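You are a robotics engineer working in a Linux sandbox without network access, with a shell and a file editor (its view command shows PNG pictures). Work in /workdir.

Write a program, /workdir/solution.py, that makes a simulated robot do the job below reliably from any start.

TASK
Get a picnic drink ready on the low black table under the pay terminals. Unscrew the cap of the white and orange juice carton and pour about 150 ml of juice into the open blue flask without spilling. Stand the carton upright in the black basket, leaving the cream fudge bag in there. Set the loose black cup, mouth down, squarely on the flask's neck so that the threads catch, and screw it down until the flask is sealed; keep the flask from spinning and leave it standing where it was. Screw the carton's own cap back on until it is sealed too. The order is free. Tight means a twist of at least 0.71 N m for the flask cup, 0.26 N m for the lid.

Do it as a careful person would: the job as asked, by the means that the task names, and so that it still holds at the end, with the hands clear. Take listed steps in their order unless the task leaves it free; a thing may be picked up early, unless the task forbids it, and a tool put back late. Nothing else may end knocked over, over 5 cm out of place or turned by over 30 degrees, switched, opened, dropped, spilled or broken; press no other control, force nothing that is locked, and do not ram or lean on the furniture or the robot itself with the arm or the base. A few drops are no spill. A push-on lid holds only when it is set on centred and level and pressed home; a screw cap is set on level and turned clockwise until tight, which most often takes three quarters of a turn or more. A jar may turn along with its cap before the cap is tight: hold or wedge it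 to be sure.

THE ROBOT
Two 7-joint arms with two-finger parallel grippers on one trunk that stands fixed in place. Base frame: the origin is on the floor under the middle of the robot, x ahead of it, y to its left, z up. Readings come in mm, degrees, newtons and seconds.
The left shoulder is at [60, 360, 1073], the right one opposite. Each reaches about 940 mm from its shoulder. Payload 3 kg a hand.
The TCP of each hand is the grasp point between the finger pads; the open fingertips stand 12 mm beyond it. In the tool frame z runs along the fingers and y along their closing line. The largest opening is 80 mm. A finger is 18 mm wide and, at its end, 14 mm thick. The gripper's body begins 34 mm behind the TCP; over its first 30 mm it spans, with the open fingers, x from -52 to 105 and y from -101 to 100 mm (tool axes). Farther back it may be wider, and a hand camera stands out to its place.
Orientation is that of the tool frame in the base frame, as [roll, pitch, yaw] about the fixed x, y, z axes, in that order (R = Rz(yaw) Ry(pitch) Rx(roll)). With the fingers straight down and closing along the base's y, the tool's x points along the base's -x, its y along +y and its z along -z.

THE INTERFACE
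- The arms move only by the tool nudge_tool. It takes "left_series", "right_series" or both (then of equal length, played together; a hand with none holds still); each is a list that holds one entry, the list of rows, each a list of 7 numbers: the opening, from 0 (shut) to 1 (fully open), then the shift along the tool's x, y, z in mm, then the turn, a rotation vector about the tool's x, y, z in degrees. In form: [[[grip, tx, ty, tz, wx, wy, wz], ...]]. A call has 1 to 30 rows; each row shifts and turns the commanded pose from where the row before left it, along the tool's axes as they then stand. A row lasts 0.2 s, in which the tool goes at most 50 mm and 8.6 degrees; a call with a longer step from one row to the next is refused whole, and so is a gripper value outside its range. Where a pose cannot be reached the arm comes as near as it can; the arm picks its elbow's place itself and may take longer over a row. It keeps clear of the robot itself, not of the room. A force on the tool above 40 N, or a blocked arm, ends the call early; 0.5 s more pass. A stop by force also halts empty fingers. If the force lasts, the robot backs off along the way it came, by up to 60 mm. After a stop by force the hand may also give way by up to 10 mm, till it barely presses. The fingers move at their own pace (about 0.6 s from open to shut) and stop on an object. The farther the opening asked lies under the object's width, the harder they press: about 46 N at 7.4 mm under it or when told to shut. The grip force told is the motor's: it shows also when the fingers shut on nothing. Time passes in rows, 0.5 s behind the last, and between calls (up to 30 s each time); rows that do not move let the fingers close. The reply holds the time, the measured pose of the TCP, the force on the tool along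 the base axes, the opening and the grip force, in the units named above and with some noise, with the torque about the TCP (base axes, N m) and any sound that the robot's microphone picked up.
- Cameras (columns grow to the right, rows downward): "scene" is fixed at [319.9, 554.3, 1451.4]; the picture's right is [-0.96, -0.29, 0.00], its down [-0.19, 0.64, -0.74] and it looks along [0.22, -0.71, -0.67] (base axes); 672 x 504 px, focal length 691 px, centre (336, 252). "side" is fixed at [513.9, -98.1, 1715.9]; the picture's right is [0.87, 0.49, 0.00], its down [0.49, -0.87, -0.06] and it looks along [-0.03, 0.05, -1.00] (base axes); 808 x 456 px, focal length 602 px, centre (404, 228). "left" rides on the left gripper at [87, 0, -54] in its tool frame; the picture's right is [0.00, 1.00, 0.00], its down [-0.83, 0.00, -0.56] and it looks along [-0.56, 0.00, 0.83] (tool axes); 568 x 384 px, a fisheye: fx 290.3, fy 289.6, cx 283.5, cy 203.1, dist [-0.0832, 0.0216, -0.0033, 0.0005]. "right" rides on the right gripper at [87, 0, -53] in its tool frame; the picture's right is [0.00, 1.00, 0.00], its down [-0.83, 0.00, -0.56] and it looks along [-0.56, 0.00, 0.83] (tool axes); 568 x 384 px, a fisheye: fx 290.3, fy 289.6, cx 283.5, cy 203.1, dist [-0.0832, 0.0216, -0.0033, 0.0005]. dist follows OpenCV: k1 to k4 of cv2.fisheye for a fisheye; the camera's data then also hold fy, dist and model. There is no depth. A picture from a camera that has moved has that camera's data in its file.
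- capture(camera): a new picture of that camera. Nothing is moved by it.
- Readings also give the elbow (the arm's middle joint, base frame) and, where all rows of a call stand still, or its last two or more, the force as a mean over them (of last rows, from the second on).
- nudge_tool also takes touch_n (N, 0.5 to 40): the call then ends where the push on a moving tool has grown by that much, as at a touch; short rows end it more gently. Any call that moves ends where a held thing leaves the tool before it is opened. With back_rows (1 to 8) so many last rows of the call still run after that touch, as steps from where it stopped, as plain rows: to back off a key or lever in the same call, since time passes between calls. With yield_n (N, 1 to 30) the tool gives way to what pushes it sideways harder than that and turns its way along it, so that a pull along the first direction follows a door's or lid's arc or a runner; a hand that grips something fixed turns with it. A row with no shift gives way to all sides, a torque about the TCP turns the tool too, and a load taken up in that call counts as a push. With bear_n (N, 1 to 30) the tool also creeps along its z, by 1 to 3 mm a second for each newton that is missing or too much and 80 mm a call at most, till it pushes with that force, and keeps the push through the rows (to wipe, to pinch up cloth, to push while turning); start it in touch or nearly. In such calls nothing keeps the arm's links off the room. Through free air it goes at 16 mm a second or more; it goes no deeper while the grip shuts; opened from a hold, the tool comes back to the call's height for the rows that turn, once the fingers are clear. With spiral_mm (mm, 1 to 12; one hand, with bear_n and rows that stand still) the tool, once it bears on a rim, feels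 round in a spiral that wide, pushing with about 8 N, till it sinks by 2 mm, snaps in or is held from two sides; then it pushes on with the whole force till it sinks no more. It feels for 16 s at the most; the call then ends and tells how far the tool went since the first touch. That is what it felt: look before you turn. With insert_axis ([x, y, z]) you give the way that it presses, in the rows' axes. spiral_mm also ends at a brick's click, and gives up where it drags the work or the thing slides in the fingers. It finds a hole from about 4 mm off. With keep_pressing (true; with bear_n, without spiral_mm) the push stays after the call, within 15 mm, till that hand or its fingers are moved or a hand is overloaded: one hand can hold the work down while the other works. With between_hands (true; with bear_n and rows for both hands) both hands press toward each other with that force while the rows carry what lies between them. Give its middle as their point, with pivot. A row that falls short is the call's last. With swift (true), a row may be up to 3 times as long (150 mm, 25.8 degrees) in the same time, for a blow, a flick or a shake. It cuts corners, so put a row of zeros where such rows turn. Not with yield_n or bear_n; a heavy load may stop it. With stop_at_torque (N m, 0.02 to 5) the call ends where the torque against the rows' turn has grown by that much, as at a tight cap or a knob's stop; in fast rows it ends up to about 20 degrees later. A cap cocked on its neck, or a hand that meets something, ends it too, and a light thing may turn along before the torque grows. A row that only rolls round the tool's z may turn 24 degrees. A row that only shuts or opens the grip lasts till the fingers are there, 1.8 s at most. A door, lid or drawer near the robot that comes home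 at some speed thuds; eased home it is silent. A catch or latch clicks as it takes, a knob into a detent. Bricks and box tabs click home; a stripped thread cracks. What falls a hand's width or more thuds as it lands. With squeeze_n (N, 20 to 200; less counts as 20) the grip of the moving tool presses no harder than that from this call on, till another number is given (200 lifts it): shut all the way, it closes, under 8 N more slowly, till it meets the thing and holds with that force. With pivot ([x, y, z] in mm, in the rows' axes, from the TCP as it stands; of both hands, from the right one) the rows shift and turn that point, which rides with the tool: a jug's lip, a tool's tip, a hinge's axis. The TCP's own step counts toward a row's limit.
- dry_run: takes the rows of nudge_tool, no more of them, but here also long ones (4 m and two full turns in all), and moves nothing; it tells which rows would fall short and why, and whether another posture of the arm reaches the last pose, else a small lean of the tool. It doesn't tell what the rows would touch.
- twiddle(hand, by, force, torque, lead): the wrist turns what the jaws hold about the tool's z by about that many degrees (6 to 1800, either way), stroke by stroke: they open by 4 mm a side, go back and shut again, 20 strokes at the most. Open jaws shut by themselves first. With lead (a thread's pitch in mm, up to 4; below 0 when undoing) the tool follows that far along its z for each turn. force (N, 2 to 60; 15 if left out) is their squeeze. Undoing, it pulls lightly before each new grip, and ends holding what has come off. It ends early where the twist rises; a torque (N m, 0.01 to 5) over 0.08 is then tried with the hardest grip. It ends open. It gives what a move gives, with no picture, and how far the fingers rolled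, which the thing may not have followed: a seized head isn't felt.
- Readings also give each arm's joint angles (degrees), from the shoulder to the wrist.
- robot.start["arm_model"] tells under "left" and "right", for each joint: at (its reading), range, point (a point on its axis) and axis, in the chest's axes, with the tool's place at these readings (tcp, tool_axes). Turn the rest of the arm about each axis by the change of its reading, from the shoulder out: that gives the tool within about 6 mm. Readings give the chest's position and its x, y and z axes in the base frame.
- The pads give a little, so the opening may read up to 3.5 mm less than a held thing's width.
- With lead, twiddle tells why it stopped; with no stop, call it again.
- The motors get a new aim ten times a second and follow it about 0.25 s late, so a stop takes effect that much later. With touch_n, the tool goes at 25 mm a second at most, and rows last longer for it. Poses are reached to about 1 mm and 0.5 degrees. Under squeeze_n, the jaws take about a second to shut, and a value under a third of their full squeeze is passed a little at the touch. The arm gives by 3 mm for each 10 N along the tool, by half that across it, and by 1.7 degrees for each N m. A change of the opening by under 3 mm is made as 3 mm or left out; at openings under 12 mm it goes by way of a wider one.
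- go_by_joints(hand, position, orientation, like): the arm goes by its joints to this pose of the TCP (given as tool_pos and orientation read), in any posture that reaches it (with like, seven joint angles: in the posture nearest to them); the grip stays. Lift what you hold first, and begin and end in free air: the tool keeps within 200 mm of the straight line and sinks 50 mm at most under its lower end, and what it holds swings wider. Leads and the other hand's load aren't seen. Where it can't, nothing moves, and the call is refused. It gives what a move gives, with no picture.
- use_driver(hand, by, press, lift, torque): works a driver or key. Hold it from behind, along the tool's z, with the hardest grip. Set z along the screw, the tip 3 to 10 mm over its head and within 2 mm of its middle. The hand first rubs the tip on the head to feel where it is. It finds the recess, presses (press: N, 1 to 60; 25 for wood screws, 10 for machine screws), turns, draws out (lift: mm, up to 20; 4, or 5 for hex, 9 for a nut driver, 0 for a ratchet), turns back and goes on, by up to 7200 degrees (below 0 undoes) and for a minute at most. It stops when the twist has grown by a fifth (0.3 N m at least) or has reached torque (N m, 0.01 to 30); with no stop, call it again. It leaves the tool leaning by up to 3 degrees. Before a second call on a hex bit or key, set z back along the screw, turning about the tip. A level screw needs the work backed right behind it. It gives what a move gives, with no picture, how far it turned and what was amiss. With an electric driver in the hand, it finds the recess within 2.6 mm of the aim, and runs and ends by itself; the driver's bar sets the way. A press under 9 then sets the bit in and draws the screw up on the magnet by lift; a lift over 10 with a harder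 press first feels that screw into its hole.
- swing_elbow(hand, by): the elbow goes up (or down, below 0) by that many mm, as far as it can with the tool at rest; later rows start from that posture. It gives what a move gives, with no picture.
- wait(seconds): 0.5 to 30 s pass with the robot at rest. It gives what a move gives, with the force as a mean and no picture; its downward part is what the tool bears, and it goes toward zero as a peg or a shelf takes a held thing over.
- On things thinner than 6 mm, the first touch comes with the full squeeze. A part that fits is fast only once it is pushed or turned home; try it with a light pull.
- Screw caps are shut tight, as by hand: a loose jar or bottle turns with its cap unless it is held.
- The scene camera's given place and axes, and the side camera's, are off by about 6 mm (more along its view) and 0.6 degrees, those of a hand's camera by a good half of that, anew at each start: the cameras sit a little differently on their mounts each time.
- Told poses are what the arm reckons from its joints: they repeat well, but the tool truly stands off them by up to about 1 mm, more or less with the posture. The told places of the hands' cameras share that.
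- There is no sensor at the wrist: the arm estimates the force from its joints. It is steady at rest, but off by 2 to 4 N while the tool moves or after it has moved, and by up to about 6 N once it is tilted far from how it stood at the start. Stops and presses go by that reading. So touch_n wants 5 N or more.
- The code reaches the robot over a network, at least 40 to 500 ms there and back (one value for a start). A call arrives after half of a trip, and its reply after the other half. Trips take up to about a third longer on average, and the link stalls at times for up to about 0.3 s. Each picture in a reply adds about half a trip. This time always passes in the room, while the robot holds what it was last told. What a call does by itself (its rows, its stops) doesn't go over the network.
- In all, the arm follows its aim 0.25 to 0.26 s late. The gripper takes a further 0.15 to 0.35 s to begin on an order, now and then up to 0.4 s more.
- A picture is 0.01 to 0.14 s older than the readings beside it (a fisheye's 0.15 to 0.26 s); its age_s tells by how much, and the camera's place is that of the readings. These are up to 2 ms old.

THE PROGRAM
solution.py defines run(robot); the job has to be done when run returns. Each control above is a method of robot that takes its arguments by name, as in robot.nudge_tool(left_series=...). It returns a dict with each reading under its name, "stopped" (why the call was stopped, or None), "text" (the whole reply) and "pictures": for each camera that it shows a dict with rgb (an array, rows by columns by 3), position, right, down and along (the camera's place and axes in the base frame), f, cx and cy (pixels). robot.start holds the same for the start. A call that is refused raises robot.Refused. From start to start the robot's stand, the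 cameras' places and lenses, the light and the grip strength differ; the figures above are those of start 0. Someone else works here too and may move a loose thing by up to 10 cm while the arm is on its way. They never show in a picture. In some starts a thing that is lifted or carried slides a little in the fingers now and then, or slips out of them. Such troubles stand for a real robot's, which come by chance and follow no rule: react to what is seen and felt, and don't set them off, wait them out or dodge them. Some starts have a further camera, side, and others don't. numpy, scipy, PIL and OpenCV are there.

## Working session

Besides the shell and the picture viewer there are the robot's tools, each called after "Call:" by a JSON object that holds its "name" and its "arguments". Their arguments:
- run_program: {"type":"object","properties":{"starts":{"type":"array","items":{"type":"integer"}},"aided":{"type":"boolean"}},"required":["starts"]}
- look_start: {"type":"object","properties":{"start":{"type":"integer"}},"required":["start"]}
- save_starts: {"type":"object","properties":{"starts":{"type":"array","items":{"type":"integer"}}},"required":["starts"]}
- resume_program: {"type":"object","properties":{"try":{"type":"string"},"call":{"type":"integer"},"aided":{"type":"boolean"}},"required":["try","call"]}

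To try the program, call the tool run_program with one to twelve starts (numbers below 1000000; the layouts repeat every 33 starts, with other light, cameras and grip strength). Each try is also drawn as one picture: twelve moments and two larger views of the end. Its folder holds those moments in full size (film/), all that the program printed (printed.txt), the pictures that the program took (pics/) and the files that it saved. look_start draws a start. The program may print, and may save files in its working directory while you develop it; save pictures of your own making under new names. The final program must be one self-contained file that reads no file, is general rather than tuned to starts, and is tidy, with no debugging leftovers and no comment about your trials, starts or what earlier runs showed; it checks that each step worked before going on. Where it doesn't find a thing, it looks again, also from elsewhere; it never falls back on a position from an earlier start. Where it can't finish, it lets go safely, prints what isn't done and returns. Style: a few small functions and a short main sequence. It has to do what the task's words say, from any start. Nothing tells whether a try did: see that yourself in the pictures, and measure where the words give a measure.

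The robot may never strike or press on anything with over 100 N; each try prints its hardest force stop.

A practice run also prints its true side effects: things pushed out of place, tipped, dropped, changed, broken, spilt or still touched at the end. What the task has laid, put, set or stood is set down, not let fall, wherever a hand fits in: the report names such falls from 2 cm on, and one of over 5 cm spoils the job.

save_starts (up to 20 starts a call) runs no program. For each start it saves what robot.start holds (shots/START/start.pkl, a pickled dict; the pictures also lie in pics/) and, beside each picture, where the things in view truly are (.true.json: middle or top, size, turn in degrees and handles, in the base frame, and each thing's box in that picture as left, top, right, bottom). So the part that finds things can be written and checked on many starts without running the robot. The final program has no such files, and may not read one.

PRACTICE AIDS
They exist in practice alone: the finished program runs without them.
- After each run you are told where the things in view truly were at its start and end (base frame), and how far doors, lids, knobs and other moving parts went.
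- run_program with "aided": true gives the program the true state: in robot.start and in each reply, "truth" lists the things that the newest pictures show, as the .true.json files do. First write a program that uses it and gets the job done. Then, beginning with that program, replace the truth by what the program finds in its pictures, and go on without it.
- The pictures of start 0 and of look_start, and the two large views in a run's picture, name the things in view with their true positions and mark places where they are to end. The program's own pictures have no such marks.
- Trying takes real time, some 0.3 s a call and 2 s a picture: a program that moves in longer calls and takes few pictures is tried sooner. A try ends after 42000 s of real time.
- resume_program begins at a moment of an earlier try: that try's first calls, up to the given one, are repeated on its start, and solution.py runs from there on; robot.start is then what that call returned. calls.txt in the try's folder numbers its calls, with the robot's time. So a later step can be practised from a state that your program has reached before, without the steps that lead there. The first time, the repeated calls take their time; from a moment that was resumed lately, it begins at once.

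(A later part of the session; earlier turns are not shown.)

```bash
cd /workdir; ls runs | tail -15; cat dev/sl.sh; cat dev/x_log.py; for s in 248 249 250 251 252 253 254 255 256 257 258 259; do echo == $s; cat runs/039_start$s/printed.txt | tail -3; done; tail -30 runs/039_start258/log.txt | cut -c1-260
```

```text
036_start237
037_start237
038_start237
039_start248
039_start249
039_start250
039_start251
039_start252
039_start253
039_start254
039_start255
039_start256
039_start257
039_start258
039_start259
#!/bin/bash
python3 - "$1" <<'Q'
import re,sys
for l in open(f'/workdir/runs/{sys.argv[1]}/log.txt'):
    l=l.rstrip()
    if l.startswith('#'):
        if 'capture' in l: continue
        m=re.search(r'(#\d+) t=(\S+) w=\S+ (.) (\w+) (\{.*\}) -> (\[.*?\]).*gw (\S+) gf (\S+) F (\[.*?\]) Mz (\S+ \S+)(.*)',l); g=list(m.groups())
        g[4]=re.sub(r"'|left_series|right_series|hand: left","",g[4].replace("'",""))[:50]; g[3]=g[3][:3]; g[-1]=g[-1][:70]; print(*g)
    elif l.strip().startswith('T '): print('     T',*[p[:62] for p in l.split('; ') if 'lid' in p or 'carton' in p])
    elif 'TEXT' in l: print('     ',*re.findall(r'went since.*?\]|fingers rolled.*?strokes: \d+',l))
    elif 'locate' in l:
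        if ' 1 support' in l: print(l[:95])
    else: print(l[:160])
Q
# ---- development logging
import time as _time, pickle as _pickle, traceback as _tb, json as _json, sys as _sys
_log = open('log.txt', 'w'); _t0 = _time.time(); _state = dict(n=0, truth={}, pic=0, shots=[], job=None)
def _p(*a):
    print(*[np.round(x, 1).tolist() if isinstance(x, np.ndarray) else round(float(x), 2) if isinstance(x, (float, np.floating)) else x for x in a], file=_log, flush=True)
_call = Arm.call
def _logged_call(self, control, **k):
    _state['n'] += 1
    short = {a: (len(b[0]) if 'series' in a else np.round(b).tolist() if isinstance(b, list) else b) for a, b in k.items()}
    try:
        return _call(self, control, **k)
    except Exception as e:
        _p('   EXC', type(e).__name__, str(e)[:400]); raise
    finally:
        r = self.readings
        _p('#%d' % _state['n'], 't=%.1f' % r['time_s'], 'w=%.0f' % (_time.time() - _t0), self.side[0], control, short, '->', self['tool_pos'], 'tilt', self.tilt, 'gw', self['grip_width'], 'gf', self['grip_force'], 'F', self['contact_force'], 'Mz', float(r['left_moment'][2]), float(r['right_moment'][2]), 'STOP ' + r['stopped'] if r.get('stopped') else '')
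        if control != 'capture' and 'heard' in r.get('text', ''): _p('   HEARD', r['text'].split('heard')[1][:60].replace('\n', ' | '))
        if control in ('twiddle',) or 'spiral_mm' in k or r.get('stopped'): _p('   TEXT', r['text'].split('time_s')[0][:500].replace('\n', ' | '), '...', r['text'][-300:].replace('\n', ' | '))
        if control == 'capture':
            pic = r['pictures'][self.side]; _state['shots'].append(dict(n=_state['n'], side=self.side, pic={a: b for a, b in pic.items() if a != 'rgb'}, mend=self.mend, pose=self.pose, truth=r.get('truth')))
            cv2.imwrite('c%03d_%s.png' % (_state['n'], self.side), pic['rgb'][..., ::-1]); _pickle.dump(_state['shots'], open('shots.pkl', 'wb'))
            _p('      T', '; '.join('%s %s yaw %s tilt %s z %s' % (t['name'], t.get('centre', t.get('top')), t.get('yaw'), t.get('tilt'), t.get('foot_top_z')) for t in r.get('truth') or [] if 'key' not in t['name'] and 'terminal' not in t['name']))
        if _time.time() - _t0 > 4 * 3600: raise SystemExit('wall clock')
Arm.call = _logged_call
_locate = locate
def locate(views, shape, guesses, extent, step, spread):
    s, T = _locate(views, shape, guesses, extent, step, spread)
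    _p('   locate', getattr(shape, '__name__', ''), len(guesses), 'support', s, 'foot', T[:3, 3], 'yaw', heading(T[:3, 0]), 'z', (T[:3, 2] * 100), 'moved', norm(T[:3, 3] - guesses[len(guesses) // 2][:3, 3]))
    return s, T
_fit = fit
def fit(views, shape, guess, spread):
    s, T = _fit(views, shape, guess, spread)
    if _sys._getframe(1).f_code.co_name == 'look': _p('   track', getattr(shape, '__name__', ''), 'support', s, 'foot', T[:3, 3], 'moved', (T - guess)[:3, 3], 'z', (T[:3, 2] * 100))
    return s, T
_weigh = Gauge.weigh
def _logged_weigh(self, time, force):
    _weigh(self, time, force); w = np.exp(self.misfit.min() - self.misfit)
    _p('   WEIGH', time, self.tilt, force / JUICE_WEIGHT, 'poured', self.poured(time), 'V0', np.average(self.filling, weights=w), 'q', np.average(self.flow(self.left, self.tilt), weights=w))
Gauge.weigh = _logged_weigh
_tip = Gauge.tip
def _logged_tip(self, time, tilt):
    _tip(self, time, tilt); _p('   TIP' if tilt != FIRST_TILT else '   BACK', time, tilt)
Gauge.tip = _logged_tip
_meter = meter_out
def meter_out(job, gauge, goal):
    _meter(job, gauge, goal); v = gauge.poured(job.right.time); _p('   POURED', v); print('gauge %.0f' % v, end='; ')
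_level = read_level
def read_level(job):
    v = _level(job); _p('   LEVEL', v, job.flask.pose[:3, 3]); print('level', v and round(v), end='; '); return v
_turn = turn_cup
def turn_cup(job):
    v = _turn(job); _p('   TURNED', v); print('turned %.0f' % v); return v
def _wrap(step):
    def f(job):
        _p('== STEP', step.__name__)
        try: step(job)
        except Exception: _p(_tb.format_exc()); raise
    return f
STEPS = tuple((_wrap(s), n) for s, n in STEPS)
== 248
gauge 130; level 129; gauge 150; level 150; Poured about 150 ml.
turned 370
Done: the juice is in the flask, the carton is in the basket, and both are sealed.
== 249
gauge 130; level 111; gauge 150; level 152; Poured about 151 ml.
turned 369
Done: the juice is in the flask, the carton is in the basket, and both are sealed.
== 250
gauge 130; level 130; gauge 150; level 148; Poured about 149 ml.
turned 371
Done: the juice is in the flask, the carton is in the basket, and both are sealed.
== 251
gauge 130; level 122; gauge 150; level 151; Poured about 151 ml.
turned 370
Done: the juice is in the flask, the carton is in the basket, and both are sealed.
== 252
gauge 130; level 121; gauge 150; level 152; Poured about 151 ml.
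turned 368
Done: the juice is in the flask, the carton is in the basket, and both are sealed.
== 253
gauge 130; level 118; gauge 149; level 152; Poured about 151 ml.
turned 371
Done: the juice is in the flask, the carton is in the basket, and both are sealed.
== 254
gauge 131; level 132; gauge 150; level 155; Poured about 152 ml.
turned 370
Done: the juice is in the flask, the carton is in the basket, and both are sealed.
== 255
gauge 130; level 112; gauge 151; level 150; Poured about 150 ml.
turned 371
Done: the juice is in the flask, the carton is in the basket, and both are sealed.
== 256
gauge 130; level 131; gauge 150; level 152; Poured about 151 ml.
turned 369
Done: the juice is in the flask, the carton is in the basket, and both are sealed.
== 257
gauge 130; level 116; gauge 150; level 155; Poured about 152 ml.
turned 368
Done: the juice is in the flask, the carton is in the basket, and both are sealed.
== 258
gauge 130; level 138; gauge 150; level 153; Poured about 151 ml.
turned 362
Done: the juice is in the flask, the carton is in the basket, and both are sealed.
== 259
gauge 130; level 135; gauge 150; level 153; Poured about 152 ml.
turned 370
Done: the juice is in the flask, the carton is in the basket, and both are sealed.
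#246 t=437.2 w=5467 l nudge_tool {'left_series': 12, 'stop_at_torque': 0.55} -> [622.7, -138.1, 805.0] tilt 19.8 gw 72.6 gf 60.2 F [-1.3, 0.8, 1.7] Mz 0.65 0.05 
#247 t=438.3 w=5469 l nudge_tool {'left_series': 1} -> [622.3, -138.0, 803.7] tilt 19.8 gw 80.1 gf 0.1 F [-0.5, 1.5, -0.7] Mz 0.52 0.08 
#248 t=440.6 w=5474 l nudge_tool {'left_series': 8} -> [618.8, -137.2, 804.7] tilt 20.1 gw 80.1 gf 0.1 F [-0.7, 0.6, -1.1] Mz 0.31 0.13 
#249 t=442.6 w=5479 l nudge_tool {'left_series': 1, 'squeeze_n': 200} -> [618.7, -137.3, 804.9] tilt 20.1 gw 71.7 gf 60.2 F [-1.1, 0.5, -1.2] Mz 0.36 0.01 
#250 t=445.7 w=5488 l nudge_tool {'left_series': 12, 'stop_at_torque': 0.55} -> [623.3, -137.9, 804.7] tilt 20.1 gw 71.7 gf 59.8 F [-2.1, 2.7, 3.6] Mz 0.74 -0.18 
#251 t=446.8 w=5490 l nudge_tool {'left_series': 1} -> [623.3, -137.6, 803.1] tilt 20.2 gw 80.1 gf 0.1 F [-0.6, 2.6, -1.0] Mz 0.6 -0.11 
#252 t=449.1 w=5496 l nudge_tool {'left_series': 8} -> [617.9, -137.5, 804.9] tilt 19.8 gw 80.1 gf 0.0 F [-0.2, 1.3, -2.6] Mz 0.24 -0.13 
#253 t=450.9 w=5501 l nudge_tool {'left_series': 1, 'squeeze_n': 200} -> [618.4, -137.4, 805.3] tilt 19.8 gw 71.7 gf 59.9 F [0.6, 0.6, -2.5] Mz 0.17 -0.11 
#254 t=454.5 w=5510 l nudge_tool {'left_series': 12, 'stop_at_torque': 0.55} -> [622.3, -137.3, 804.7] tilt 19.8 gw 71.7 gf 60.3 F [-0.3, 1.3, 1.3] Mz 0.03 0.15 STOP stopped in row 12 (left hand): the torque grew by the amount asked; the commanded pose is now 
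   TEXT  ... 8.0, 1108.2] | left joints allow a turn about the tool's z of: [260.0, -70.0] | chest position: [-0.0, 0.1, 1073.0] | chest axes: [[1.0, 0.0, 0.0001], [0.0, 1.0, -0.0001], [-0.0001, 0.0001, 1.0]] | stopped in row 12 (left hand): the torque grew by
#255 t=455.4 w=5512 l nudge_tool {'left_series': 1} -> [622.8, -137.6, 804.7] tilt 19.8 gw 71.7 gf 59.7 F [-1.4, 1.5, 0.1] Mz 0.68 -0.31 
#256 t=456.3 w=5514 l nudge_tool {'left_series': 1} -> [623.2, -137.6, 804.7] tilt 19.8 gw 71.7 gf 60.1 F [-1.2, 0.1, -1.2] Mz 1.04 -0.85 
#257 t=457.4 w=5516 l nudge_tool {'left_series': 1} -> [622.9, -137.4, 804.3] tilt 19.9 gw 80.1 gf 0.0 F [-1.9, 2.6, -1.2] Mz 0.66 -0.24 
#258 t=459.7 w=5521 l nudge_tool {'left_series': 8} -> [618.5, -137.5, 804.2] tilt 20.1 gw 80.1 gf 0.1 F [0.6, 1.5, -2.6] Mz 0.22 -0.27 
#259 t=461.5 w=5525 l nudge_tool {'left_series': 1, 'squeeze_n': 200} -> [618.8, -137.5, 804.2] tilt 20.2 gw 72.6 gf 60.1 F [1.2, 2.1, -2.8] Mz 0.13 -0.28 
#260 t=462.4 w=5527 l nudge_tool {'left_series': 1} -> [618.6, -137.5, 804.2] tilt 20.1 gw 72.6 gf 59.6 F [1.3, 1.3, -2.3] Mz 0.62 -0.66 
#261 t=463.3 w=5529 l nudge_tool {'left_series': 1} -> [618.9, -137.4, 804.2] tilt 20.1 gw 72.6 gf 60.0 F [1.0, 0.9, -2.6] Mz 0.74 -0.7 
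#262 t=464.2 w=5531 l nudge_tool {'left_series': 1} -> [618.9, -137.4, 804.1] tilt 20.1 gw 72.6 gf 59.6 F [-0.6, 0.6, -2.1] Mz 1.02 -0.81 
#263 t=465.1 w=5533 l nudge_tool {'left_series': 1} -> [619.2, -137.3, 804.2] tilt 20.1 gw 72.6 gf 60.2 F [0.3, -1.1, -1.6] Mz 0.94 -0.87 
#264 t=466.0 w=5535 l nudge_tool {'left_series': 1} -> [619.6, -137.2, 804.3] tilt 20.1 gw 72.6 gf 60.2 F [0.6, -0.9, -1.6] Mz 1.13 -0.93 
#265 t=466.9 w=5537 l nudge_tool {'left_series': 1} -> [619.8, -137.1, 804.2] tilt 20.1 gw 72.6 gf 59.8 F [-0.7, -0.9, -1.2] Mz 1.32 -0.99 
#266 t=467.8 w=5540 l nudge_tool {'left_series': 1} -> [620.0, -137.1, 804.2] tilt 20.1 gw 72.6 gf 60.0 F [-0.1, 1.4, -1.0] Mz 1.53 -1.23 
#267 t=468.7 w=5542 l nudge_tool {'left_series': 1} -> [619.8, -137.1, 804.3] tilt 20.1 gw 72.6 gf 59.3 F [-0.2, 1.4, 0.8] Mz 1.42 -1.22 
#268 t=469.6 w=5544 l nudge_tool {'left_series': 1} -> [620.1, -137.5, 804.1] tilt 20.2 gw 72.6 gf 59.7 F [-0.8, -0.2, 0.5] Mz 1.57 -1.43 
#269 t=470.5 w=5546 l nudge_tool {'left_series': 1} -> [620.3, -137.0, 804.1] tilt 20.1 gw 72.6 gf 59.4 F [-0.8, -0.6, 0.8] Mz 1.68 -1.45 
   TURNED 361.55
#270 t=471.9 w=5549 l nudge_tool {'left_series': 1} -> [620.0, -137.7, 804.0] tilt 20.1 gw 80.1 gf 0.1 F [0.0, 1.8, -0.2] Mz 0.29 -0.01 
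#271 t=473.7 w=5553 l nudge_tool {'left_series': 6} -> [628.1, -53.4, 835.5] tilt 20.2 gw 80.1 gf 0.1 F [-1.1, 0.8, -1.9] Mz 0.43 -0.06 
#272 t=475.1 w=5555 r nudge_tool {'right_series': 1} -> [611.9, -143.4, 653.9] tilt 0.2 gw 80.1 gf 0.1 F [0.2, -0.9, 0.0] Mz 0.44 -0.06 
#273 t=478.0 w=5558 r nudge_tool {'right_series': 11} -> [507.7, -132.8, 754.4] tilt 0.2 gw 80.1 gf 0.0 F [1.2, -1.6, -0.7] Mz 0.45 -0.07 
```

Call:
{"name": "run_program", "arguments": {"starts": [260,261,262,263,264,265,266,267,268,269,270,271], "aided": false}}

```text
start 260: the program ran to its end; ended at 439 s after 273 calls; force stops 0; side effects: none; picture: runs/040_start260/film.png
truly, at the start (base frame, mm): juice carton middle [570.0, 130.0, 672.0], turned 180.0 degrees; vacuum flask middle [619.0, -145.0, 682.0], turned 180.0 degrees; black plastic basket top [693.0, 56.0, 558.0], turned -101.0 degrees; left terminal finish key middle [616.0, -211.0, 1010.0], slid to -0.0 (shut 0.0, open 3.0); left terminal remove key middle [625.0, -183.0, 1010.0], slid to -0.0 (shut 0.0, open 3.0); left terminal cancel key middle [634.0, -156.0, 1010.0], slid to -0.0 (shut 0.0, open 3.0); right terminal cancel key middle [531.0, -469.0, 1010.0], slid to -0.0 (shut 0.0, open 3.0); lid middle [570.0, 130.0, 787.0], turned 180.0 degrees; right terminal remove key middle [521.0, -497.0, 1010.0], slid to -0.0 (shut 0.0, open 3.0); right terminal finish key middle [512.0, -524.0, 1010.0], slid to -0.0 (shut 0.0, open 3.0)
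truly, at the end (base frame, mm): juice carton middle [697.0, 73.0, 676.0], turned 169.0 degrees; vacuum flask middle [619.0, -147.0, 682.0], turned 173.0 degrees; black plastic basket top [693.0, 56.0, 558.0], turned -101.0 degrees; flask cup middle [619.0, -147.0, 787.0], turned 173.0 degrees; lid middle [697.0, 73.0, 791.0], turned 85.0 degrees; left terminal cancel key middle [634.0, -156.0, 1010.0], slid to -0.0 (shut 0.0, open 3.0); left terminal remove key middle [625.0, -183.0, 1010.0], slid to -0.0 (shut 0.0, open 3.0); left terminal finish key middle [616.0, -211.0, 1010.0], slid to -0.0 (shut 0.0, open 3.0); fudge bag middle [681.0, -21.0, 604.0], turned -99.0 degrees; laminated offer sheet middle [612.0, 5.0, 555.0], turned -101.0 degrees; black plastic basket middle [693.0, 56.0, 598.0], turned -105.0 degrees; right terminal cancel key middle [531.0, -469.0, 1010.0], slid to -0.0 (shut 0.0, open 3.0); right terminal remove key middle [521.0, -497.0, 1010.0], slid to -0.0 (shut 0.0, open 3.0)
truly, parts that move: left terminal finish key slides from 0 (shut) to 3 (open) mm: -0 at the start, -0 to -0 on the way, -0 at the end; left terminal remove key slides from 0 (shut) to 3 (open) mm: -0 at the start, -0 to -0 on the way, -0 at the end; left terminal cancel key slides from 0 (shut) to 3 (open) mm: -0 at the start, -0 to -0 on the way, -0 at the end; right terminal cancel key slides from 0 (shut) to 3 (open) mm: -0 at the start, -0 to -0 on the way, -0 at the end; right terminal remove key slides from 0 (shut) to 3 (open) mm: -0 at the start, -0 to -0 on the way, -0 at the end; right terminal finish key slides from 0 (shut) to 3 (open) mm: -0 at the start, -0 to -0 on the way, -0 at the end
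Poured about 150 ml.
Done: the juice is in the flask, the carton is in the basket, and both are sealed.

start 261: the program ran to its end; ended at 466 s after 273 calls; force stops 0; side effects: none; picture: runs/040_start261/film.png
truly, at the start (base frame, mm): juice carton middle [570.0, 130.0, 672.0], turned 180.0 degrees; vacuum flask middle [619.0, -145.0, 682.0], turned 180.0 degrees; black plastic basket top [693.0, 56.0, 558.0], turned -101.0 degrees; left terminal finish key middle [616.0, -211.0, 1010.0], slid to -0.0 (shut 0.0, open 3.0); left terminal remove key middle [625.0, -183.0, 1010.0], slid to -0.0 (shut 0.0, open 3.0); left terminal cancel key middle [634.0, -156.0, 1010.0], slid to -0.0 (shut 0.0, open 3.0); right terminal cancel key middle [531.0, -469.0, 1010.0], slid to -0.0 (shut 0.0, open 3.0); right terminal remove key middle [521.0, -497.0, 1010.0], slid to -0.0 (shut 0.0, open 3.0); right terminal finish key middle [512.0, -524.0, 1010.0], slid to -0.0 (shut 0.0, open 3.0); lid middle [570.0, 130.0, 787.0], turned 180.0 degrees
truly, at the end (base frame, mm): juice carton middle [698.0, 71.0, 676.0], turned 170.0 degrees; vacuum flask middle [618.0, -145.0, 682.0], turned 175.0 degrees; black plastic basket top [693.0, 56.0, 558.0], turned -101.0 degrees; flask cup middle [618.0, -145.0, 787.0], turned 175.0 degrees; lid middle [698.0, 71.0, 791.0], turned 74.0 degrees; left terminal cancel key middle [634.0, -156.0, 1010.0], slid to -0.0 (shut 0.0, open 3.0); left terminal remove key middle [625.0, -183.0, 1010.0], slid to -0.0 (shut 0.0, open 3.0); left terminal finish key middle [616.0, -211.0, 1010.0], slid to -0.0 (shut 0.0, open 3.0); fudge bag middle [681.0, -21.0, 604.0], turned -99.0 degrees; laminated offer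 sheet middle [612.0, 5.0, 555.0], turned -101.0 degrees; black plastic basket middle [693.0, 56.0, 598.0], turned -105.0 degrees; right terminal cancel key middle [531.0, -469.0, 1010.0], slid to -0.0 (shut 0.0, open 3.0); right terminal remove key middle [521.0, -497.0, 1010.0], slid to -0.0 (shut 0.0, open 3.0)
truly, parts that move: left terminal finish key slides from 0 (shut) to 3 (open) mm: -0 at the start, -0 to -0 on the way, -0 at the end; left terminal remove key slides from 0 (shut) to 3 (open) mm: -0 at the start, -0 to -0 on the way, -0 at the end; left terminal cancel key slides from 0 (shut) to 3 (open) mm: -0 at the start, -0 to -0 on the way, -0 at the end; right terminal cancel key slides from 0 (shut) to 3 (open) mm: -0 at the start, -0 to -0 on the way, -0 at the end; right terminal remove key slides from 0 (shut) to 3 (open) mm: -0 at the start, -0 to -0 on the way, -0 at the end; right terminal finish key slides from 0 (shut) to 3 (open) mm: -0 at the start, -0 to -0 on the way, -0 at the end
Poured about 152 ml.
Done: the juice is in the flask, the carton is in the basket, and both are sealed.

start 262: the program ran to its end; ended at 493 s after 272 calls; force stops 0; side effects: none; picture: runs/040_start262/film.png
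truly, at the start (base frame, mm): juice carton middle [570.0, 130.0, 672.0], turned -180.0 degrees; vacuum flask middle [619.0, -145.0, 682.0], turned -180.0 degrees; black plastic basket top [693.0, 56.0, 558.0], turned -101.0 degrees; left terminal finish key middle [616.0, -211.0, 1010.0], slid to -0.0 (shut 0.0, open 3.0); left terminal remove key middle [625.0, -183.0, 1010.0], slid to -0.0 (shut 0.0, open 3.0); left terminal cancel key middle [634.0, -156.0, 1010.0], slid to -0.0 (shut 0.0, open 3.0); right terminal cancel key middle [531.0, -469.0, 1010.0], slid to -0.0 (shut 0.0, open 3.0); right terminal remove key middle [522.0, -497.0, 1010.0], slid to -0.0 (shut 0.0, open 3.0); right terminal finish key middle [513.0, -524.0, 1010.0], slid to -0.0 (shut 0.0, open 3.0); lid middle [570.0, 130.0, 787.0], turned -180.0 degrees
truly, at the end (base frame, mm): juice carton middle [698.0, 74.0, 676.0], turned 169.0 degrees; vacuum flask middle [619.0, -144.0, 682.0], turned 174.0 degrees; black plastic basket top [693.0, 56.0, 558.0], turned -101.0 degrees; flask cup middle [619.0, -144.0, 787.0], turned 176.0 degrees; lid middle [698.0, 74.0, 791.0], turned 85.0 degrees; left terminal cancel key middle [634.0, -156.0, 1010.0], slid to -0.0 (shut 0.0, open 3.0); left terminal remove key middle [625.0, -183.0, 1010.0], slid to -0.0 (shut 0.0, open 3.0); left terminal finish key middle [616.0, -211.0, 1010.0], slid to -0.0 (shut 0.0, open 3.0); fudge bag middle [681.0, -21.0, 604.0], turned -99.0 degrees; laminated offer sheet middle [612.0, 5.0, 555.0], turned -101.0 degrees; black plastic basket middle [693.0, 56.0, 598.0], turned -105.0 degrees; right terminal cancel key middle [531.0, -469.0, 1010.0], slid to -0.0 (shut 0.0, open 3.0); right terminal remove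 key middle [522.0, -497.0, 1010.0], slid to -0.0 (shut 0.0, open 3.0)
truly, parts that move: left terminal finish key slides from 0 (shut) to 3 (open) mm: -0 at the start, -0 to -0 on the way, -0 at the end; left terminal remove key slides from 0 (shut) to 3 (open) mm: -0 at the start, -0 to -0 on the way, -0 at the end; left terminal cancel key slides from 0 (shut) to 3 (open) mm: -0 at the start, -0 to -0 on the way, -0 at the end; right terminal cancel key slides from 0 (shut) to 3 (open) mm: -0 at the start, -0 to -0 on the way, -0 at the end; right terminal remove key slides from 0 (shut) to 3 (open) mm: -0 at the start, -0 to -0 on the way, -0 at the end; right terminal finish key slides from 0 (shut) to 3 (open) mm: -0 at the start, -0 to -0 on the way, -0 at the end
Poured about 150 ml.
Done: the juice is in the flask, the carton is in the basket, and both are sealed.

start 263: the program ran to its end; ended at 438 s after 267 calls; force stops 0; side effects: none; picture: runs/040_start263/film.png
truly, at the start (base frame, mm): juice carton middle [570.0, 130.0, 672.0], turned 180.0 degrees; vacuum flask middle [619.0, -145.0, 682.0], turned -180.0 degrees; black plastic basket top [693.0, 56.0, 558.0], turned -101.0 degrees; left terminal finish key middle [616.0, -211.0, 1010.0], slid to -0.0 (shut 0.0, open 3.0); left terminal remove key middle [625.0, -183.0, 1010.0], slid to -0.0 (shut 0.0, open 3.0); left terminal cancel key middle [634.0, -156.0, 1010.0], slid to -0.0 (shut 0.0, open 3.0); right terminal cancel key middle [531.0, -469.0, 1010.0], slid to -0.0 (shut 0.0, open 3.0); right terminal remove key middle [522.0, -497.0, 1010.0], slid to -0.0 (shut 0.0, open 3.0); right terminal finish key middle [513.0, -524.0, 1010.0], slid to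 -0.0 (shut 0.0, open 3.0); lid middle [570.0, 130.0, 787.0], turned 180.0 degrees
truly, at the end (base frame, mm): juice carton middle [695.0, 76.0, 676.0], turned 170.0 degrees; vacuum flask middle [619.0, -149.0, 682.0], turned 175.0 degrees; black plastic basket top [693.0, 56.0, 558.0], turned -101.0 degrees; flask cup middle [619.0, -149.0, 787.0], turned 175.0 degrees; lid middle [695.0, 76.0, 791.0], turned 71.0 degrees; left terminal cancel key middle [634.0, -156.0, 1010.0], slid to -0.0 (shut 0.0, open 3.0); left terminal remove key middle [625.0, -183.0, 1010.0], slid to -0.0 (shut 0.0, open 3.0); left terminal finish key middle [616.0, -211.0, 1010.0], slid to -0.0 (shut 0.0, open 3.0); fudge bag middle [681.0, -21.0, 604.0], turned -99.0 degrees; laminated offer sheet middle [612.0, 5.0, 555.0], turned -100.0 degrees; black plastic basket middle [693.0, 56.0, 598.0], turned -105.0 degrees; crumpled carrier bag middle [545.0, -46.0, 353.0], its own corners [[473.0, -141.0, 323.0], [571.0, -161.0, 350.0], [638.0, 41.0, 353.0], [521.0, 73.0, 323.0]], 62% lying open; right terminal cancel key middle [531.0, -469.0, 1010.0], slid to -0.0 (shut 0.0, open 3.0); right terminal remove key middle [522.0, -497.0, 1010.0], slid to -0.0 (shut 0.0, open 3.0)
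truly, parts that move: left terminal finish key slides from 0 (shut) to 3 (open) mm: -0 at the start, -0 to -0 on the way, -0 at the end; left terminal remove key slides from 0 (shut) to 3 (open) mm: -0 at the start, -0 to -0 on the way, -0 at the end; left terminal cancel key slides from 0 (shut) to 3 (open) mm: -0 at the start, -0 to -0 on the way, -0 at the end; right terminal cancel key slides from 0 (shut) to 3 (open) mm: -0 at the start, -0 to -0 on the way, -0 at the end; right terminal remove key slides from 0 (shut) to 3 (open) mm: -0 at the start, -0 to -0 on the way, -0 at the end; right terminal finish key slides from 0 (shut) to 3 (open) mm: -0 at the start, -0 to -0 on the way, -0 at the end
Poured about 152 ml.
Done: the juice is in the flask, the carton is in the basket, and both are sealed.

start 264: the program ran to its end; ended at 504 s after 271 calls; force stops 0; side effects: none; picture: runs/040_start264/film.png
truly, at the start (base frame, mm): juice carton middle [570.0, 80.0, 672.0], turned -180.0 degrees; vacuum flask middle [619.0, -195.0, 682.0], turned -180.0 degrees; black plastic basket top [693.0, 6.0, 558.0], turned -101.0 degrees; left terminal finish key middle [616.0, -261.0, 1010.0], slid to -0.0 (shut 0.0, open 3.0); right terminal cancel key middle [531.0, -519.0, 1010.0], slid to -0.0 (shut 0.0, open 3.0); left terminal remove key middle [625.0, -233.0, 1010.0], slid to -0.0 (shut 0.0, open 3.0); right terminal remove key middle [522.0, -547.0, 1010.0], slid to -0.0 (shut 0.0, open 3.0); left terminal cancel key middle [634.0, -206.0, 1010.0], slid to -0.0 (shut 0.0, open 3.0); right terminal finish key middle [513.0, -574.0, 1010.0], slid to -0.0 (shut 0.0, open 3.0); lid middle [570.0, 80.0, 787.0], turned -180.0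 degrees
truly, at the end (base frame, mm): juice carton middle [697.0, 25.0, 676.0], turned 169.0 degrees; vacuum flask middle [619.0, -195.0, 682.0], turned 174.0 degrees; black plastic basket top [693.0, 6.0, 558.0], turned -101.0 degrees; flask cup middle [619.0, -195.0, 788.0], turned 179.0 degrees; lid middle [697.0, 25.0, 791.0], turned 87.0 degrees; left terminal cancel key middle [634.0, -206.0, 1010.0], slid to -0.0 (shut 0.0, open 3.0); left terminal remove key middle [625.0, -233.0, 1010.0], slid to -0.0 (shut 0.0, open 3.0); left terminal finish key middle [616.0, -261.0, 1010.0], slid to -0.0 (shut 0.0, open 3.0); fudge bag middle [681.0, -71.0, 604.0], turned -99.0 degrees; laminated offer sheet middle [612.0, -45.0, 555.0], turned -100.0 degrees; black plastic basket middle [693.0, 6.0, 598.0], turned -105.0 degrees; right terminal cancel key middle [531.0, -519.0, 1010.0], slid to -0.0 (shut 0.0, open 3.0); right terminal remove key middle [522.0, -547.0, 1010.0], slid to -0.0 (shut 0.0, open 3.0)
truly, parts that move: left terminal finish key slides from 0 (shut) to 3 (open) mm: -0 at the start, -0 to -0 on the way, -0 at the end; right terminal cancel key slides from 0 (shut) to 3 (open) mm: -0 at the start, -0 to -0 on the way, -0 at the end; left terminal remove key slides from 0 (shut) to 3 (open) mm: -0 at the start, -0 to -0 on the way, -0 at the end; right terminal remove key slides from 0 (shut) to 3 (open) mm: -0 at the start, -0 to -0 on the way, -0 at the end; left terminal cancel key slides from 0 (shut) to 3 (open) mm: -0 at the start, -0 to -0 on the way, -0 at the end; right terminal finish key slides from 0 (shut) to 3 (open) mm: -0 at the start, -0 to -0 on the way, -0 at the end
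Poured about 150 ml.
Done: the juice is in the flask, the carton is in the basket, and both are sealed.

start 265: the program ran to its end; ended at 461 s after 279 calls; force stops 0; side effects: none; picture: runs/040_start265/film.png
truly, at the start (base frame, mm): juice carton middle [570.0, 180.0, 672.0], turned 180.0 degrees; vacuum flask middle [619.0, -95.0, 682.0], turned 180.0 degrees; black plastic basket top [693.0, 106.0, 558.0], turned -101.0 degrees; left terminal finish key middle [616.0, -161.0, 1010.0], slid to -0.0 (shut 0.0, open 3.0); left terminal remove key middle [625.0, -133.0, 1010.0], slid to -0.0 (shut 0.0, open 3.0); right terminal cancel key middle [531.0, -419.0, 1010.0], slid to -0.0 (shut 0.0, open 3.0); left terminal cancel key middle [634.0, -106.0, 1010.0], slid to -0.0 (shut 0.0, open 3.0); right terminal remove key middle [521.0, -447.0, 1010.0], slid to -0.0 (shut 0.0, open 3.0); right terminal finish key middle [512.0, -474.0, 1010.0], slid to -0.0 (shut 0.0, open 3.0); lid middle [570.0, 180.0, 787.0], turned 180.0 degrees
truly, at the end (base frame, mm): juice carton middle [699.0, 127.0, 676.0], turned 169.0 degrees; vacuum flask middle [618.0, -96.0, 682.0], turned 175.0 degrees; black plastic basket top [693.0, 106.0, 558.0], turned -101.0 degrees; flask cup middle [618.0, -96.0, 788.0], turned 176.0 degrees; lid middle [699.0, 127.0, 791.0], turned 74.0 degrees; left terminal cancel key middle [634.0, -106.0, 1010.0], slid to -0.0 (shut 0.0, open 3.0); left terminal remove key middle [625.0, -133.0, 1010.0], slid to -0.0 (shut 0.0, open 3.0); left terminal finish key middle [616.0, -161.0, 1010.0], slid to -0.0 (shut 0.0, open 3.0); fudge bag middle [681.0, 29.0, 604.0], turned -99.0 degrees; laminated offer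 sheet middle [612.0, 55.0, 555.0], turned -101.0 degrees; black plastic basket middle [693.0, 106.0, 598.0], turned -105.0 degrees; right terminal cancel key middle [531.0, -419.0, 1010.0], slid to -0.0 (shut 0.0, open 3.0); right terminal remove key middle [521.0, -447.0, 1010.0], slid to -0.0 (shut 0.0, open 3.0)
truly, parts that move: left terminal finish key slides from 0 (shut) to 3 (open) mm: -0 at the start, -0 to -0 on the way, -0 at the end; left terminal remove key slides from 0 (shut) to 3 (open) mm: -0 at the start, -0 to -0 on the way, -0 at the end; right terminal cancel key slides from 0 (shut) to 3 (open) mm: -0 at the start, -0 to -0 on the way, -0 at the end; left terminal cancel key slides from 0 (shut) to 3 (open) mm: -0 at the start, -0 to -0 on the way, -0 at the end; right terminal remove key slides from 0 (shut) to 3 (open) mm: -0 at the start, -0 to -0 on the way, -0 at the end; right terminal finish key slides from 0 (shut) to 3 (open) mm: -0 at the start, -0 to -0 on the way, -0 at the end
Poured about 151 ml.
Once more: the cup slipped out of the fingers.
Done: the juice is in the flask, the carton is in the basket, and both are sealed.

start 266: the program ran to its end; ended at 504 s after 276 calls; force stops 0; side effects: none; picture: runs/040_start266/film.png
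truly, at the start (base frame, mm): juice carton middle [570.0, 130.0, 672.0], turned -180.0 degrees; vacuum flask middle [619.0, -145.0, 682.0], turned -180.0 degrees; black plastic basket top [693.0, 56.0, 558.0], turned -101.0 degrees; left terminal finish key middle [616.0, -211.0, 1010.0], slid to -0.0 (shut 0.0, open 3.0); left terminal remove key middle [625.0, -183.0, 1010.0], slid to -0.0 (shut 0.0, open 3.0); left terminal cancel key middle [634.0, -156.0, 1010.0], slid to -0.0 (shut 0.0, open 3.0); right terminal cancel key middle [531.0, -469.0, 1010.0], slid to -0.0 (shut 0.0, open 3.0); lid middle [570.0, 130.0, 787.0], turned -180.0 degrees; right terminal remove key middle [522.0, -497.0, 1010.0], slid to -0.0 (shut 0.0, open 3.0)
truly, at the end (base frame, mm): juice carton middle [696.0, 77.0, 676.0], turned 169.0 degrees; vacuum flask middle [618.0, -145.0, 682.0], turned 174.0 degrees; black plastic basket top [693.0, 56.0, 558.0], turned -101.0 degrees; flask cup middle [618.0, -145.0, 787.0], turned 174.0 degrees; lid middle [696.0, 77.0, 791.0], turned 72.0 degrees; left terminal cancel key middle [634.0, -156.0, 1010.0], slid to -0.0 (shut 0.0, open 3.0); left terminal remove key middle [625.0, -183.0, 1010.0], slid to -0.0 (shut 0.0, open 3.0); left terminal finish key middle [616.0, -211.0, 1010.0], slid to -0.0 (shut 0.0, open 3.0); fudge bag middle [681.0, -21.0, 604.0], turned -99.0 degrees; laminated offer sheet middle [612.0, 5.0, 555.0], turned -101.0 degrees; black plastic basket middle [693.0, 56.0, 598.0], turned -105.0 degrees
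truly, parts that move: left terminal finish key slides from 0 (shut) to 3 (open) mm: -0 at the start, -0 to -0 on the way, -0 at the end; left terminal remove key slides from 0 (shut) to 3 (open) mm: -0 at the start, -0 to -0 on the way, -0 at the end; left terminal cancel key slides from 0 (shut) to 3 (open) mm: -0 at the start, -0 to -0 on the way, -0 at the end; right terminal cancel key slides from 0 (shut) to 3 (open) mm: -0 at the start, -0 to -0 on the way, -0 at the end; right terminal remove key slides from 0 (shut) to 3 (open) mm: -0 at the start, -0 to -0 on the way, -0 at the end; right terminal finish key slides from 0 (shut) to 3 (open) mm: -0 at the start, -0 to -0 on the way, -0 at the end
Poured about 150 ml.
Done: the juice is in the flask, the carton is in the basket, and both are sealed.

start 267: the program ran to its end; ended at 458 s after 268 calls; force stops 0; side effects: none; picture: runs/040_start267/film.png
truly, at the start (base frame, mm): juice carton middle [570.0, 80.0, 672.0], turned 180.0 degrees; vacuum flask middle [619.0, -195.0, 682.0], turned -180.0 degrees; black plastic basket top [693.0, 6.0, 558.0], turned -101.0 degrees; left terminal finish key middle [616.0, -261.0, 1010.0], slid to -0.0 (shut 0.0, open 3.0); left terminal remove key middle [625.0, -233.0, 1010.0], slid to -0.0 (shut 0.0, open 3.0); left terminal cancel key middle [634.0, -206.0, 1010.0], slid to -0.0 (shut 0.0, open 3.0); right terminal cancel key middle [531.0, -519.0, 1010.0], slid to -0.0 (shut 0.0, open 3.0); right terminal remove key middle [522.0, -547.0, 1010.0], slid to -0.0 (shut 0.0, open 3.0); right terminal finish key middle [513.0, -574.0, 1010.0], slid to -0.0 (shut 0.0, open 3.0); lid middle [570.0, 80.0, 787.0], turned 180.0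 degrees
truly, at the end (base frame, mm): juice carton middle [695.0, 22.0, 676.0], turned 170.0 degrees; vacuum flask middle [621.0, -194.0, 682.0], turned 174.0 degrees; black plastic basket top [693.0, 6.0, 558.0], turned -101.0 degrees; flask cup middle [621.0, -194.0, 788.0], turned 179.0 degrees; lid middle [695.0, 22.0, 791.0], turned 75.0 degrees; left terminal cancel key middle [634.0, -206.0, 1010.0], slid to -0.0 (shut 0.0, open 3.0); left terminal remove key middle [625.0, -233.0, 1010.0], slid to -0.0 (shut 0.0, open 3.0); left terminal finish key middle [616.0, -261.0, 1010.0], slid to -0.0 (shut 0.0, open 3.0); fudge bag middle [681.0, -71.0, 604.0], turned -99.0 degrees; laminated offer sheet middle [612.0, -45.0, 555.0], turned -100.0 degrees; black plastic basket middle [693.0, 6.0, 598.0], turned -105.0 degrees; crumpled carrier bag middle [545.0, -96.0, 353.0], its own corners [[473.0, -191.0, 323.0], [571.0, -211.0, 350.0], [638.0, -9.0, 353.0], [521.0, 23.0, 323.0]], 62% lying open; right terminal cancel key middle [531.0, -519.0, 1010.0], slid to -0.0 (shut 0.0, open 3.0); right terminal remove key middle [522.0, -547.0, 1010.0], slid to -0.0 (shut 0.0, open 3.0)
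truly, parts that move: left terminal finish key slides from 0 (shut) to 3 (open) mm: -0 at the start, -0 to -0 on the way, -0 at the end; left terminal remove key slides from 0 (shut) to 3 (open) mm: -0 at the start, -0 to -0 on the way, -0 at the end; left terminal cancel key slides from 0 (shut) to 3 (open) mm: -0 at the start, -0 to -0 on the way, -0 at the end; right terminal cancel key slides from 0 (shut) to 3 (open) mm: -0 at the start, -0 to -0 on the way, -0 at the end; right terminal remove key slides from 0 (shut) to 3 (open) mm: -0 at the start, -0 to -0 on the way, -0 at the end; right terminal finish key slides from 0 (shut) to 3 (open) mm: -0 at the start, -0 to -0 on the way, -0 at the end
Poured about 152 ml.
Done: the juice is in the flask, the carton is in the basket, and both are sealed.

start 268: the program ran to its end; ended at 496 s after 273 calls; force stops 0; side effects: none; picture: runs/040_start268/film.png
truly, at the start (base frame, mm): juice carton middle [570.0, 180.0, 672.0], turned 180.0 degrees; vacuum flask middle [619.0, -95.0, 682.0], turned 180.0 degrees; black plastic basket top [693.0, 106.0, 558.0], turned -101.0 degrees; left terminal finish key middle [616.0, -161.0, 1010.0], slid to -0.0 (shut 0.0, open 3.0); left terminal remove key middle [625.0, -133.0, 1010.0], slid to -0.0 (shut 0.0, open 3.0); left terminal cancel key middle [634.0, -106.0, 1010.0], slid to -0.0 (shut 0.0, open 3.0); right terminal cancel key middle [531.0, -419.0, 1010.0], slid to -0.0 (shut 0.0, open 3.0); right terminal remove key middle [521.0, -447.0, 1010.0], slid to -0.0 (shut 0.0, open 3.0); lid middle [570.0, 180.0, 787.0], turned 180.0 degrees; right terminal finish key middle [512.0, -474.0, 1010.0], slid to -0.0 (shut 0.0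, open 3.0)
truly, at the end (base frame, mm): juice carton middle [698.0, 127.0, 676.0], turned 169.0 degrees; vacuum flask middle [619.0, -96.0, 682.0], turned 174.0 degrees; black plastic basket top [693.0, 106.0, 558.0], turned -101.0 degrees; flask cup middle [619.0, -96.0, 787.0], turned 173.0 degrees; lid middle [698.0, 127.0, 791.0], turned 84.0 degrees; left terminal cancel key middle [634.0, -106.0, 1010.0], slid to -0.0 (shut 0.0, open 3.0); left terminal remove key middle [625.0, -133.0, 1010.0], slid to -0.0 (shut 0.0, open 3.0); left terminal finish key middle [616.0, -161.0, 1010.0], slid to -0.0 (shut 0.0, open 3.0); fudge bag middle [681.0, 29.0, 604.0], turned -99.0 degrees; laminated offer sheet middle [612.0, 55.0, 555.0], turned -101.0 degrees; black plastic basket middle [693.0, 106.0, 598.0], turned -105.0 degrees; right terminal cancel key middle [531.0, -419.0, 1010.0], slid to -0.0 (shut 0.0, open 3.0); right terminal remove key middle [521.0, -447.0, 1010.0], slid to -0.0 (shut 0.0, open 3.0)
truly, parts that move: left terminal finish key slides from 0 (shut) to 3 (open) mm: -0 at the start, -0 to -0 on the way, -0 at the end; left terminal remove key slides from 0 (shut) to 3 (open) mm: -0 at the start, -0 to -0 on the way, -0 at the end; left terminal cancel key slides from 0 (shut) to 3 (open) mm: -0 at the start, -0 to -0 on the way, -0 at the end; right terminal cancel key slides from 0 (shut) to 3 (open) mm: -0 at the start, -0 to -0 on the way, -0 at the end; right terminal remove key slides from 0 (shut) to 3 (open) mm: -0 at the start, -0 to -0 on the way, -0 at the end; right terminal finish key slides from 0 (shut) to 3 (open) mm: -0 at the start, -0 to -0 on the way, -0 at the end
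Poured about 149 ml.
Done: the juice is in the flask, the carton is in the basket, and both are sealed.

start 269: the program ran to its end; ended at 537 s after 292 calls; force stops 0; side effects: none; picture: runs/040_start269/film.png
truly, at the start (base frame, mm): juice carton middle [570.0, 130.0, 672.0], turned -180.0 degrees; vacuum flask middle [619.0, -145.0, 682.0], turned -180.0 degrees; black plastic basket top [693.0, 56.0, 558.0], turned -101.0 degrees; left terminal finish key middle [616.0, -211.0, 1010.0], slid to -0.0 (shut 0.0, open 3.0); left terminal remove key middle [625.0, -183.0, 1010.0], slid to -0.0 (shut 0.0, open 3.0); left terminal cancel key middle [634.0, -156.0, 1010.0], slid to -0.0 (shut 0.0, open 3.0); lid middle [570.0, 130.0, 787.0], turned -180.0 degrees; right terminal cancel key middle [531.0, -469.0, 1010.0], slid to -0.0 (shut 0.0, open 3.0); right terminal remove key middle [522.0, -497.0, 1010.0], slid to -0.0 (shut 0.0, open 3.0); right terminal finish key middle [513.0, -524.0, 1010.0], slid to -0.0 (shut 0.0, open 3.0)
truly, at the end (base frame, mm): juice carton middle [704.0, 74.0, 676.0], turned 170.0 degrees; vacuum flask middle [619.0, -141.0, 682.0], turned 171.0 degrees; black plastic basket top [693.0, 56.0, 558.0], turned -101.0 degrees; flask cup middle [619.0, -141.0, 787.0], turned 169.0 degrees; lid middle [704.0, 74.0, 791.0], turned 74.0 degrees; left terminal cancel key middle [634.0, -156.0, 1010.0], slid to -0.0 (shut 0.0, open 3.0); left terminal remove key middle [625.0, -183.0, 1010.0], slid to -0.0 (shut 0.0, open 3.0); left terminal finish key middle [616.0, -211.0, 1010.0], slid to -0.0 (shut 0.0, open 3.0); fudge bag middle [681.0, -21.0, 604.0], turned -99.0 degrees; laminated offer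 sheet middle [612.0, 5.0, 555.0], turned -101.0 degrees; black plastic basket middle [693.0, 56.0, 598.0], turned -105.0 degrees; right terminal cancel key middle [531.0, -469.0, 1010.0], slid to -0.0 (shut 0.0, open 3.0); right terminal remove key middle [522.0, -497.0, 1010.0], slid to -0.0 (shut 0.0, open 3.0)
truly, parts that move: left terminal finish key slides from 0 (shut) to 3 (open) mm: -0 at the start, -0 to -0 on the way, -0 at the end; left terminal remove key slides from 0 (shut) to 3 (open) mm: -0 at the start, -0 to -0 on the way, -0 at the end; left terminal cancel key slides from 0 (shut) to 3 (open) mm: -0 at the start, -0 to -0 on the way, -0 at the end; right terminal cancel key slides from 0 (shut) to 3 (open) mm: -0 at the start, -0 to -0 on the way, -0 at the end; right terminal remove key slides from 0 (shut) to 3 (open) mm: -0 at the start, -0 to -0 on the way, -0 at the end; right terminal finish key slides from 0 (shut) to 3 (open) mm: -0 at the start, -0 to -0 on the way, -0 at the end
Poured about 154 ml.
Once more: the cup slipped out of the fingers.
Once more: the cup slipped out of the fingers.
Done: the juice is in the flask, the carton is in the basket, and both are sealed.

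start 270: the program ran to its end; ended at 474 s after 269 calls; force stops 0; side effects: none; picture: runs/040_start270/film.png
truly, at the start (base frame, mm): juice carton middle [570.0, 80.0, 672.0], turned 180.0 degrees; vacuum flask middle [619.0, -195.0, 682.0], turned 180.0 degrees; black plastic basket top [693.0, 6.0, 558.0], turned -101.0 degrees; left terminal finish key middle [616.0, -261.0, 1010.0], slid to -0.0 (shut 0.0, open 3.0); left terminal remove key middle [625.0, -233.0, 1010.0], slid to -0.0 (shut 0.0, open 3.0); left terminal cancel key middle [634.0, -206.0, 1010.0], slid to -0.0 (shut 0.0, open 3.0); right terminal cancel key middle [531.0, -519.0, 1010.0], slid to -0.0 (shut 0.0, open 3.0); right terminal remove key middle [521.0, -547.0, 1010.0], slid to -0.0 (shut 0.0, open 3.0); right terminal finish key middle [512.0, -574.0, 1010.0], slid to -0.0 (shut 0.0, open 3.0); lid middle [570.0, 80.0, 787.0], turned 180.0 degrees
truly, at the end (base frame, mm): juice carton middle [697.0, 24.0, 676.0], turned 169.0 degrees; vacuum flask middle [617.0, -199.0, 682.0], turned 174.0 degrees; black plastic basket top [693.0, 6.0, 558.0], turned -101.0 degrees; flask cup middle [617.0, -199.0, 787.0], turned 174.0 degrees; lid middle [697.0, 24.0, 791.0], turned 86.0 degrees; left terminal cancel key middle [634.0, -206.0, 1010.0], slid to -0.0 (shut 0.0, open 3.0); left terminal remove key middle [625.0, -233.0, 1010.0], slid to -0.0 (shut 0.0, open 3.0); left terminal finish key middle [616.0, -261.0, 1010.0], slid to -0.0 (shut 0.0, open 3.0); fudge bag middle [681.0, -71.0, 604.0], turned -99.0 degrees; laminated offer sheet middle [612.0, -45.0, 555.0], turned -101.0 degrees; black plastic basket middle [693.0, 6.0, 598.0],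 turned -105.0 degrees; right terminal cancel key middle [531.0, -519.0, 1010.0], slid to -0.0 (shut 0.0, open 3.0); right terminal remove key middle [521.0, -547.0, 1010.0], slid to -0.0 (shut 0.0, open 3.0)
truly, parts that move: left terminal finish key slides from 0 (shut) to 3 (open) mm: -0 at the start, -0 to -0 on the way, -0 at the end; left terminal remove key slides from 0 (shut) to 3 (open) mm: -0 at the start, -0 to -0 on the way, -0 at the end; left terminal cancel key slides from 0 (shut) to 3 (open) mm: -0 at the start, -0 to -0 on the way, -0 at the end; right terminal cancel key slides from 0 (shut) to 3 (open) mm: -0 at the start, -0 to -0 on the way, -0 at the end; right terminal remove key slides from 0 (shut) to 3 (open) mm: -0 at the start, -0 to -0 on the way, -0 at the end; right terminal finish key slides from 0 (shut) to 3 (open) mm: -0 at the start, -0 to -0 on the way, -0 at the end
Poured about 151 ml.
Done: the juice is in the flask, the carton is in the basket, and both are sealed.

start 271: the program ran to its end; ended at 408 s after 246 calls; force stops 0; side effects: none; picture: runs/040_start271/film.png
truly, at the start (base frame, mm): juice carton middle [570.0, 180.0, 672.0], turned 180.0 degrees; vacuum flask middle [619.0, -95.0, 682.0], turned 180.0 degrees; black plastic basket top [693.0, 106.0, 558.0], turned -101.0 degrees; left terminal finish key middle [616.0, -161.0, 1010.0], slid to -0.0 (shut 0.0, open 3.0); left terminal remove key middle [625.0, -133.0, 1010.0], slid to -0.0 (shut 0.0, open 3.0); left terminal cancel key middle [634.0, -106.0, 1010.0], slid to -0.0 (shut 0.0, open 3.0); right terminal cancel key middle [531.0, -419.0, 1010.0], slid to -0.0 (shut 0.0, open 3.0); right terminal remove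 key middle [521.0, -447.0, 1010.0], slid to -0.0 (shut 0.0, open 3.0); right terminal finish key middle [512.0, -474.0, 1010.0], slid to -0.0 (shut 0.0, open 3.0); lid middle [570.0, 180.0, 787.0], turned 180.0 degrees
truly, at the end (base frame, mm): juice carton middle [703.0, 119.0, 676.0], turned 169.0 degrees; vacuum flask middle [621.0, -98.0, 682.0], turned 175.0 degrees; black plastic basket top [693.0, 106.0, 558.0], turned -101.0 degrees; flask cup middle [621.0, -98.0, 787.0], turned 175.0 degrees; lid middle [703.0, 119.0, 791.0], turned 84.0 degrees; left terminal cancel key middle [634.0, -106.0, 1010.0], slid to -0.0 (shut 0.0, open 3.0); left terminal remove key middle [625.0, -133.0, 1010.0], slid to -0.0 (shut 0.0, open 3.0); left terminal finish key middle [616.0, -161.0, 1010.0], slid to -0.0 (shut 0.0, open 3.0); fudge bag middle [681.0, 29.0, 604.0], turned -99.0 degrees; laminated offer sheet middle [612.0, 55.0, 555.0], turned -101.0 degrees; black plastic basket middle [693.0, 106.0, 598.0], turned -105.0 degrees; crumpled carrier bag middle [545.0, 4.0, 353.0], its own corners [[473.0, -91.0, 323.0], [571.0, -112.0, 350.0], [638.0, 91.0, 353.0], [521.0, 123.0, 323.0]], 62% lying open; right terminal remove key middle [521.0, -447.0, 1010.0], slid to -0.0 (shut 0.0, open 3.0)
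truly, parts that move: left terminal finish key slides from 0 (shut) to 3 (open) mm: -0 at the start, -0 to -0 on the way, -0 at the end; left terminal remove key slides from 0 (shut) to 3 (open) mm: -0 at the start, -0 to -0 on the way, -0 at the end; left terminal cancel key slides from 0 (shut) to 3 (open) mm: -0 at the start, -0 to -0 on the way, -0 at the end; right terminal cancel key slides from 0 (shut) to 3 (open) mm: -0 at the start, -0 to -0 on the way, -0 at the end; right terminal remove key slides from 0 (shut) to 3 (open) mm: -0 at the start, -0 to -0 on the way, -0 at the end; right terminal finish key slides from 0 (shut) to 3 (open) mm: -0 at the start, -0 to -0 on the way, -0 at the end
Poured about 148 ml.
Done: the juice is in the flask, the carton is in the basket, and both are sealed.
```

```bash
cd /workdir/dev; cat pq.py; ls ../runs/040_start269 ../runs/040_start269/film | head -60; ls ../runs/040_start269/pics | wc -l; grep -n -i "left the tool\|heard" ../runs/040_start26[59]/calls.txt | cut -c1-300; sed -n 1,5p ../runs/040_start269/calls.txt | cut -c1-300
```

```text
import sys,cv2,glob,os,numpy as np
run=sys.argv[1]; rows=[]
for s in sys.argv[2:]:
    d=f'/workdir/runs/{run}_start{s}'
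    L=[l.split() for l in open(d+'/calls.txt') if l[0].isdigit()]
    last=max(int(l[0]) for l in L if l[3]=='wait')
    c=[f for f in sorted(glob.glob(d+'/pics/*_right.png')) if int(os.path.basename(f)[:3])<=last+1][-6:]
    ims=[]
    for f in c:
        im=cv2.imread(f)[0:210,250:560]; im=np.clip(im*1.4,0,255).astype(np.uint8); cv2.putText(im,f'{s}:{os.path.basename(f)[:3]}/{last}',(5,200),0,.6,(255,0,0),2); ims.append(im)
    rows.append(np.hstack(ims))
cv2.imwrite(f'pour{run}.png',np.vstack(rows))
ims=[]
for s in sys.argv[2:]:
    im=cv2.imread(f'/workdir/runs/{run}_start{s}/film.png')[600:,660:1260].copy(); cv2.putText(im,s,(5,390),0,.9,(0,255,255),2); ims.append(im)
cv2.imwrite(f'end{run}.png',np.vstack([np.hstack(ims[i:i+3]) for i in range(0,12,3)]))
../runs/040_start269:
calls.txt
film
film.png
pics
printed.txt
solution.py

../runs/040_start269/film:
00_0s.png
01_33s.png
02_81s.png
03_105s.png
04_125s.png
05_157s.png
06_185s.png
07_231s.png
08_274s.png
09_368s.png
10_437s.png
11_537s.png
126
1 1.8 s nudge_tool
2 3.9 s nudge_tool
3 4.2 s capture
4 4.7 s capture
5 15.0 s go_by_joints
```

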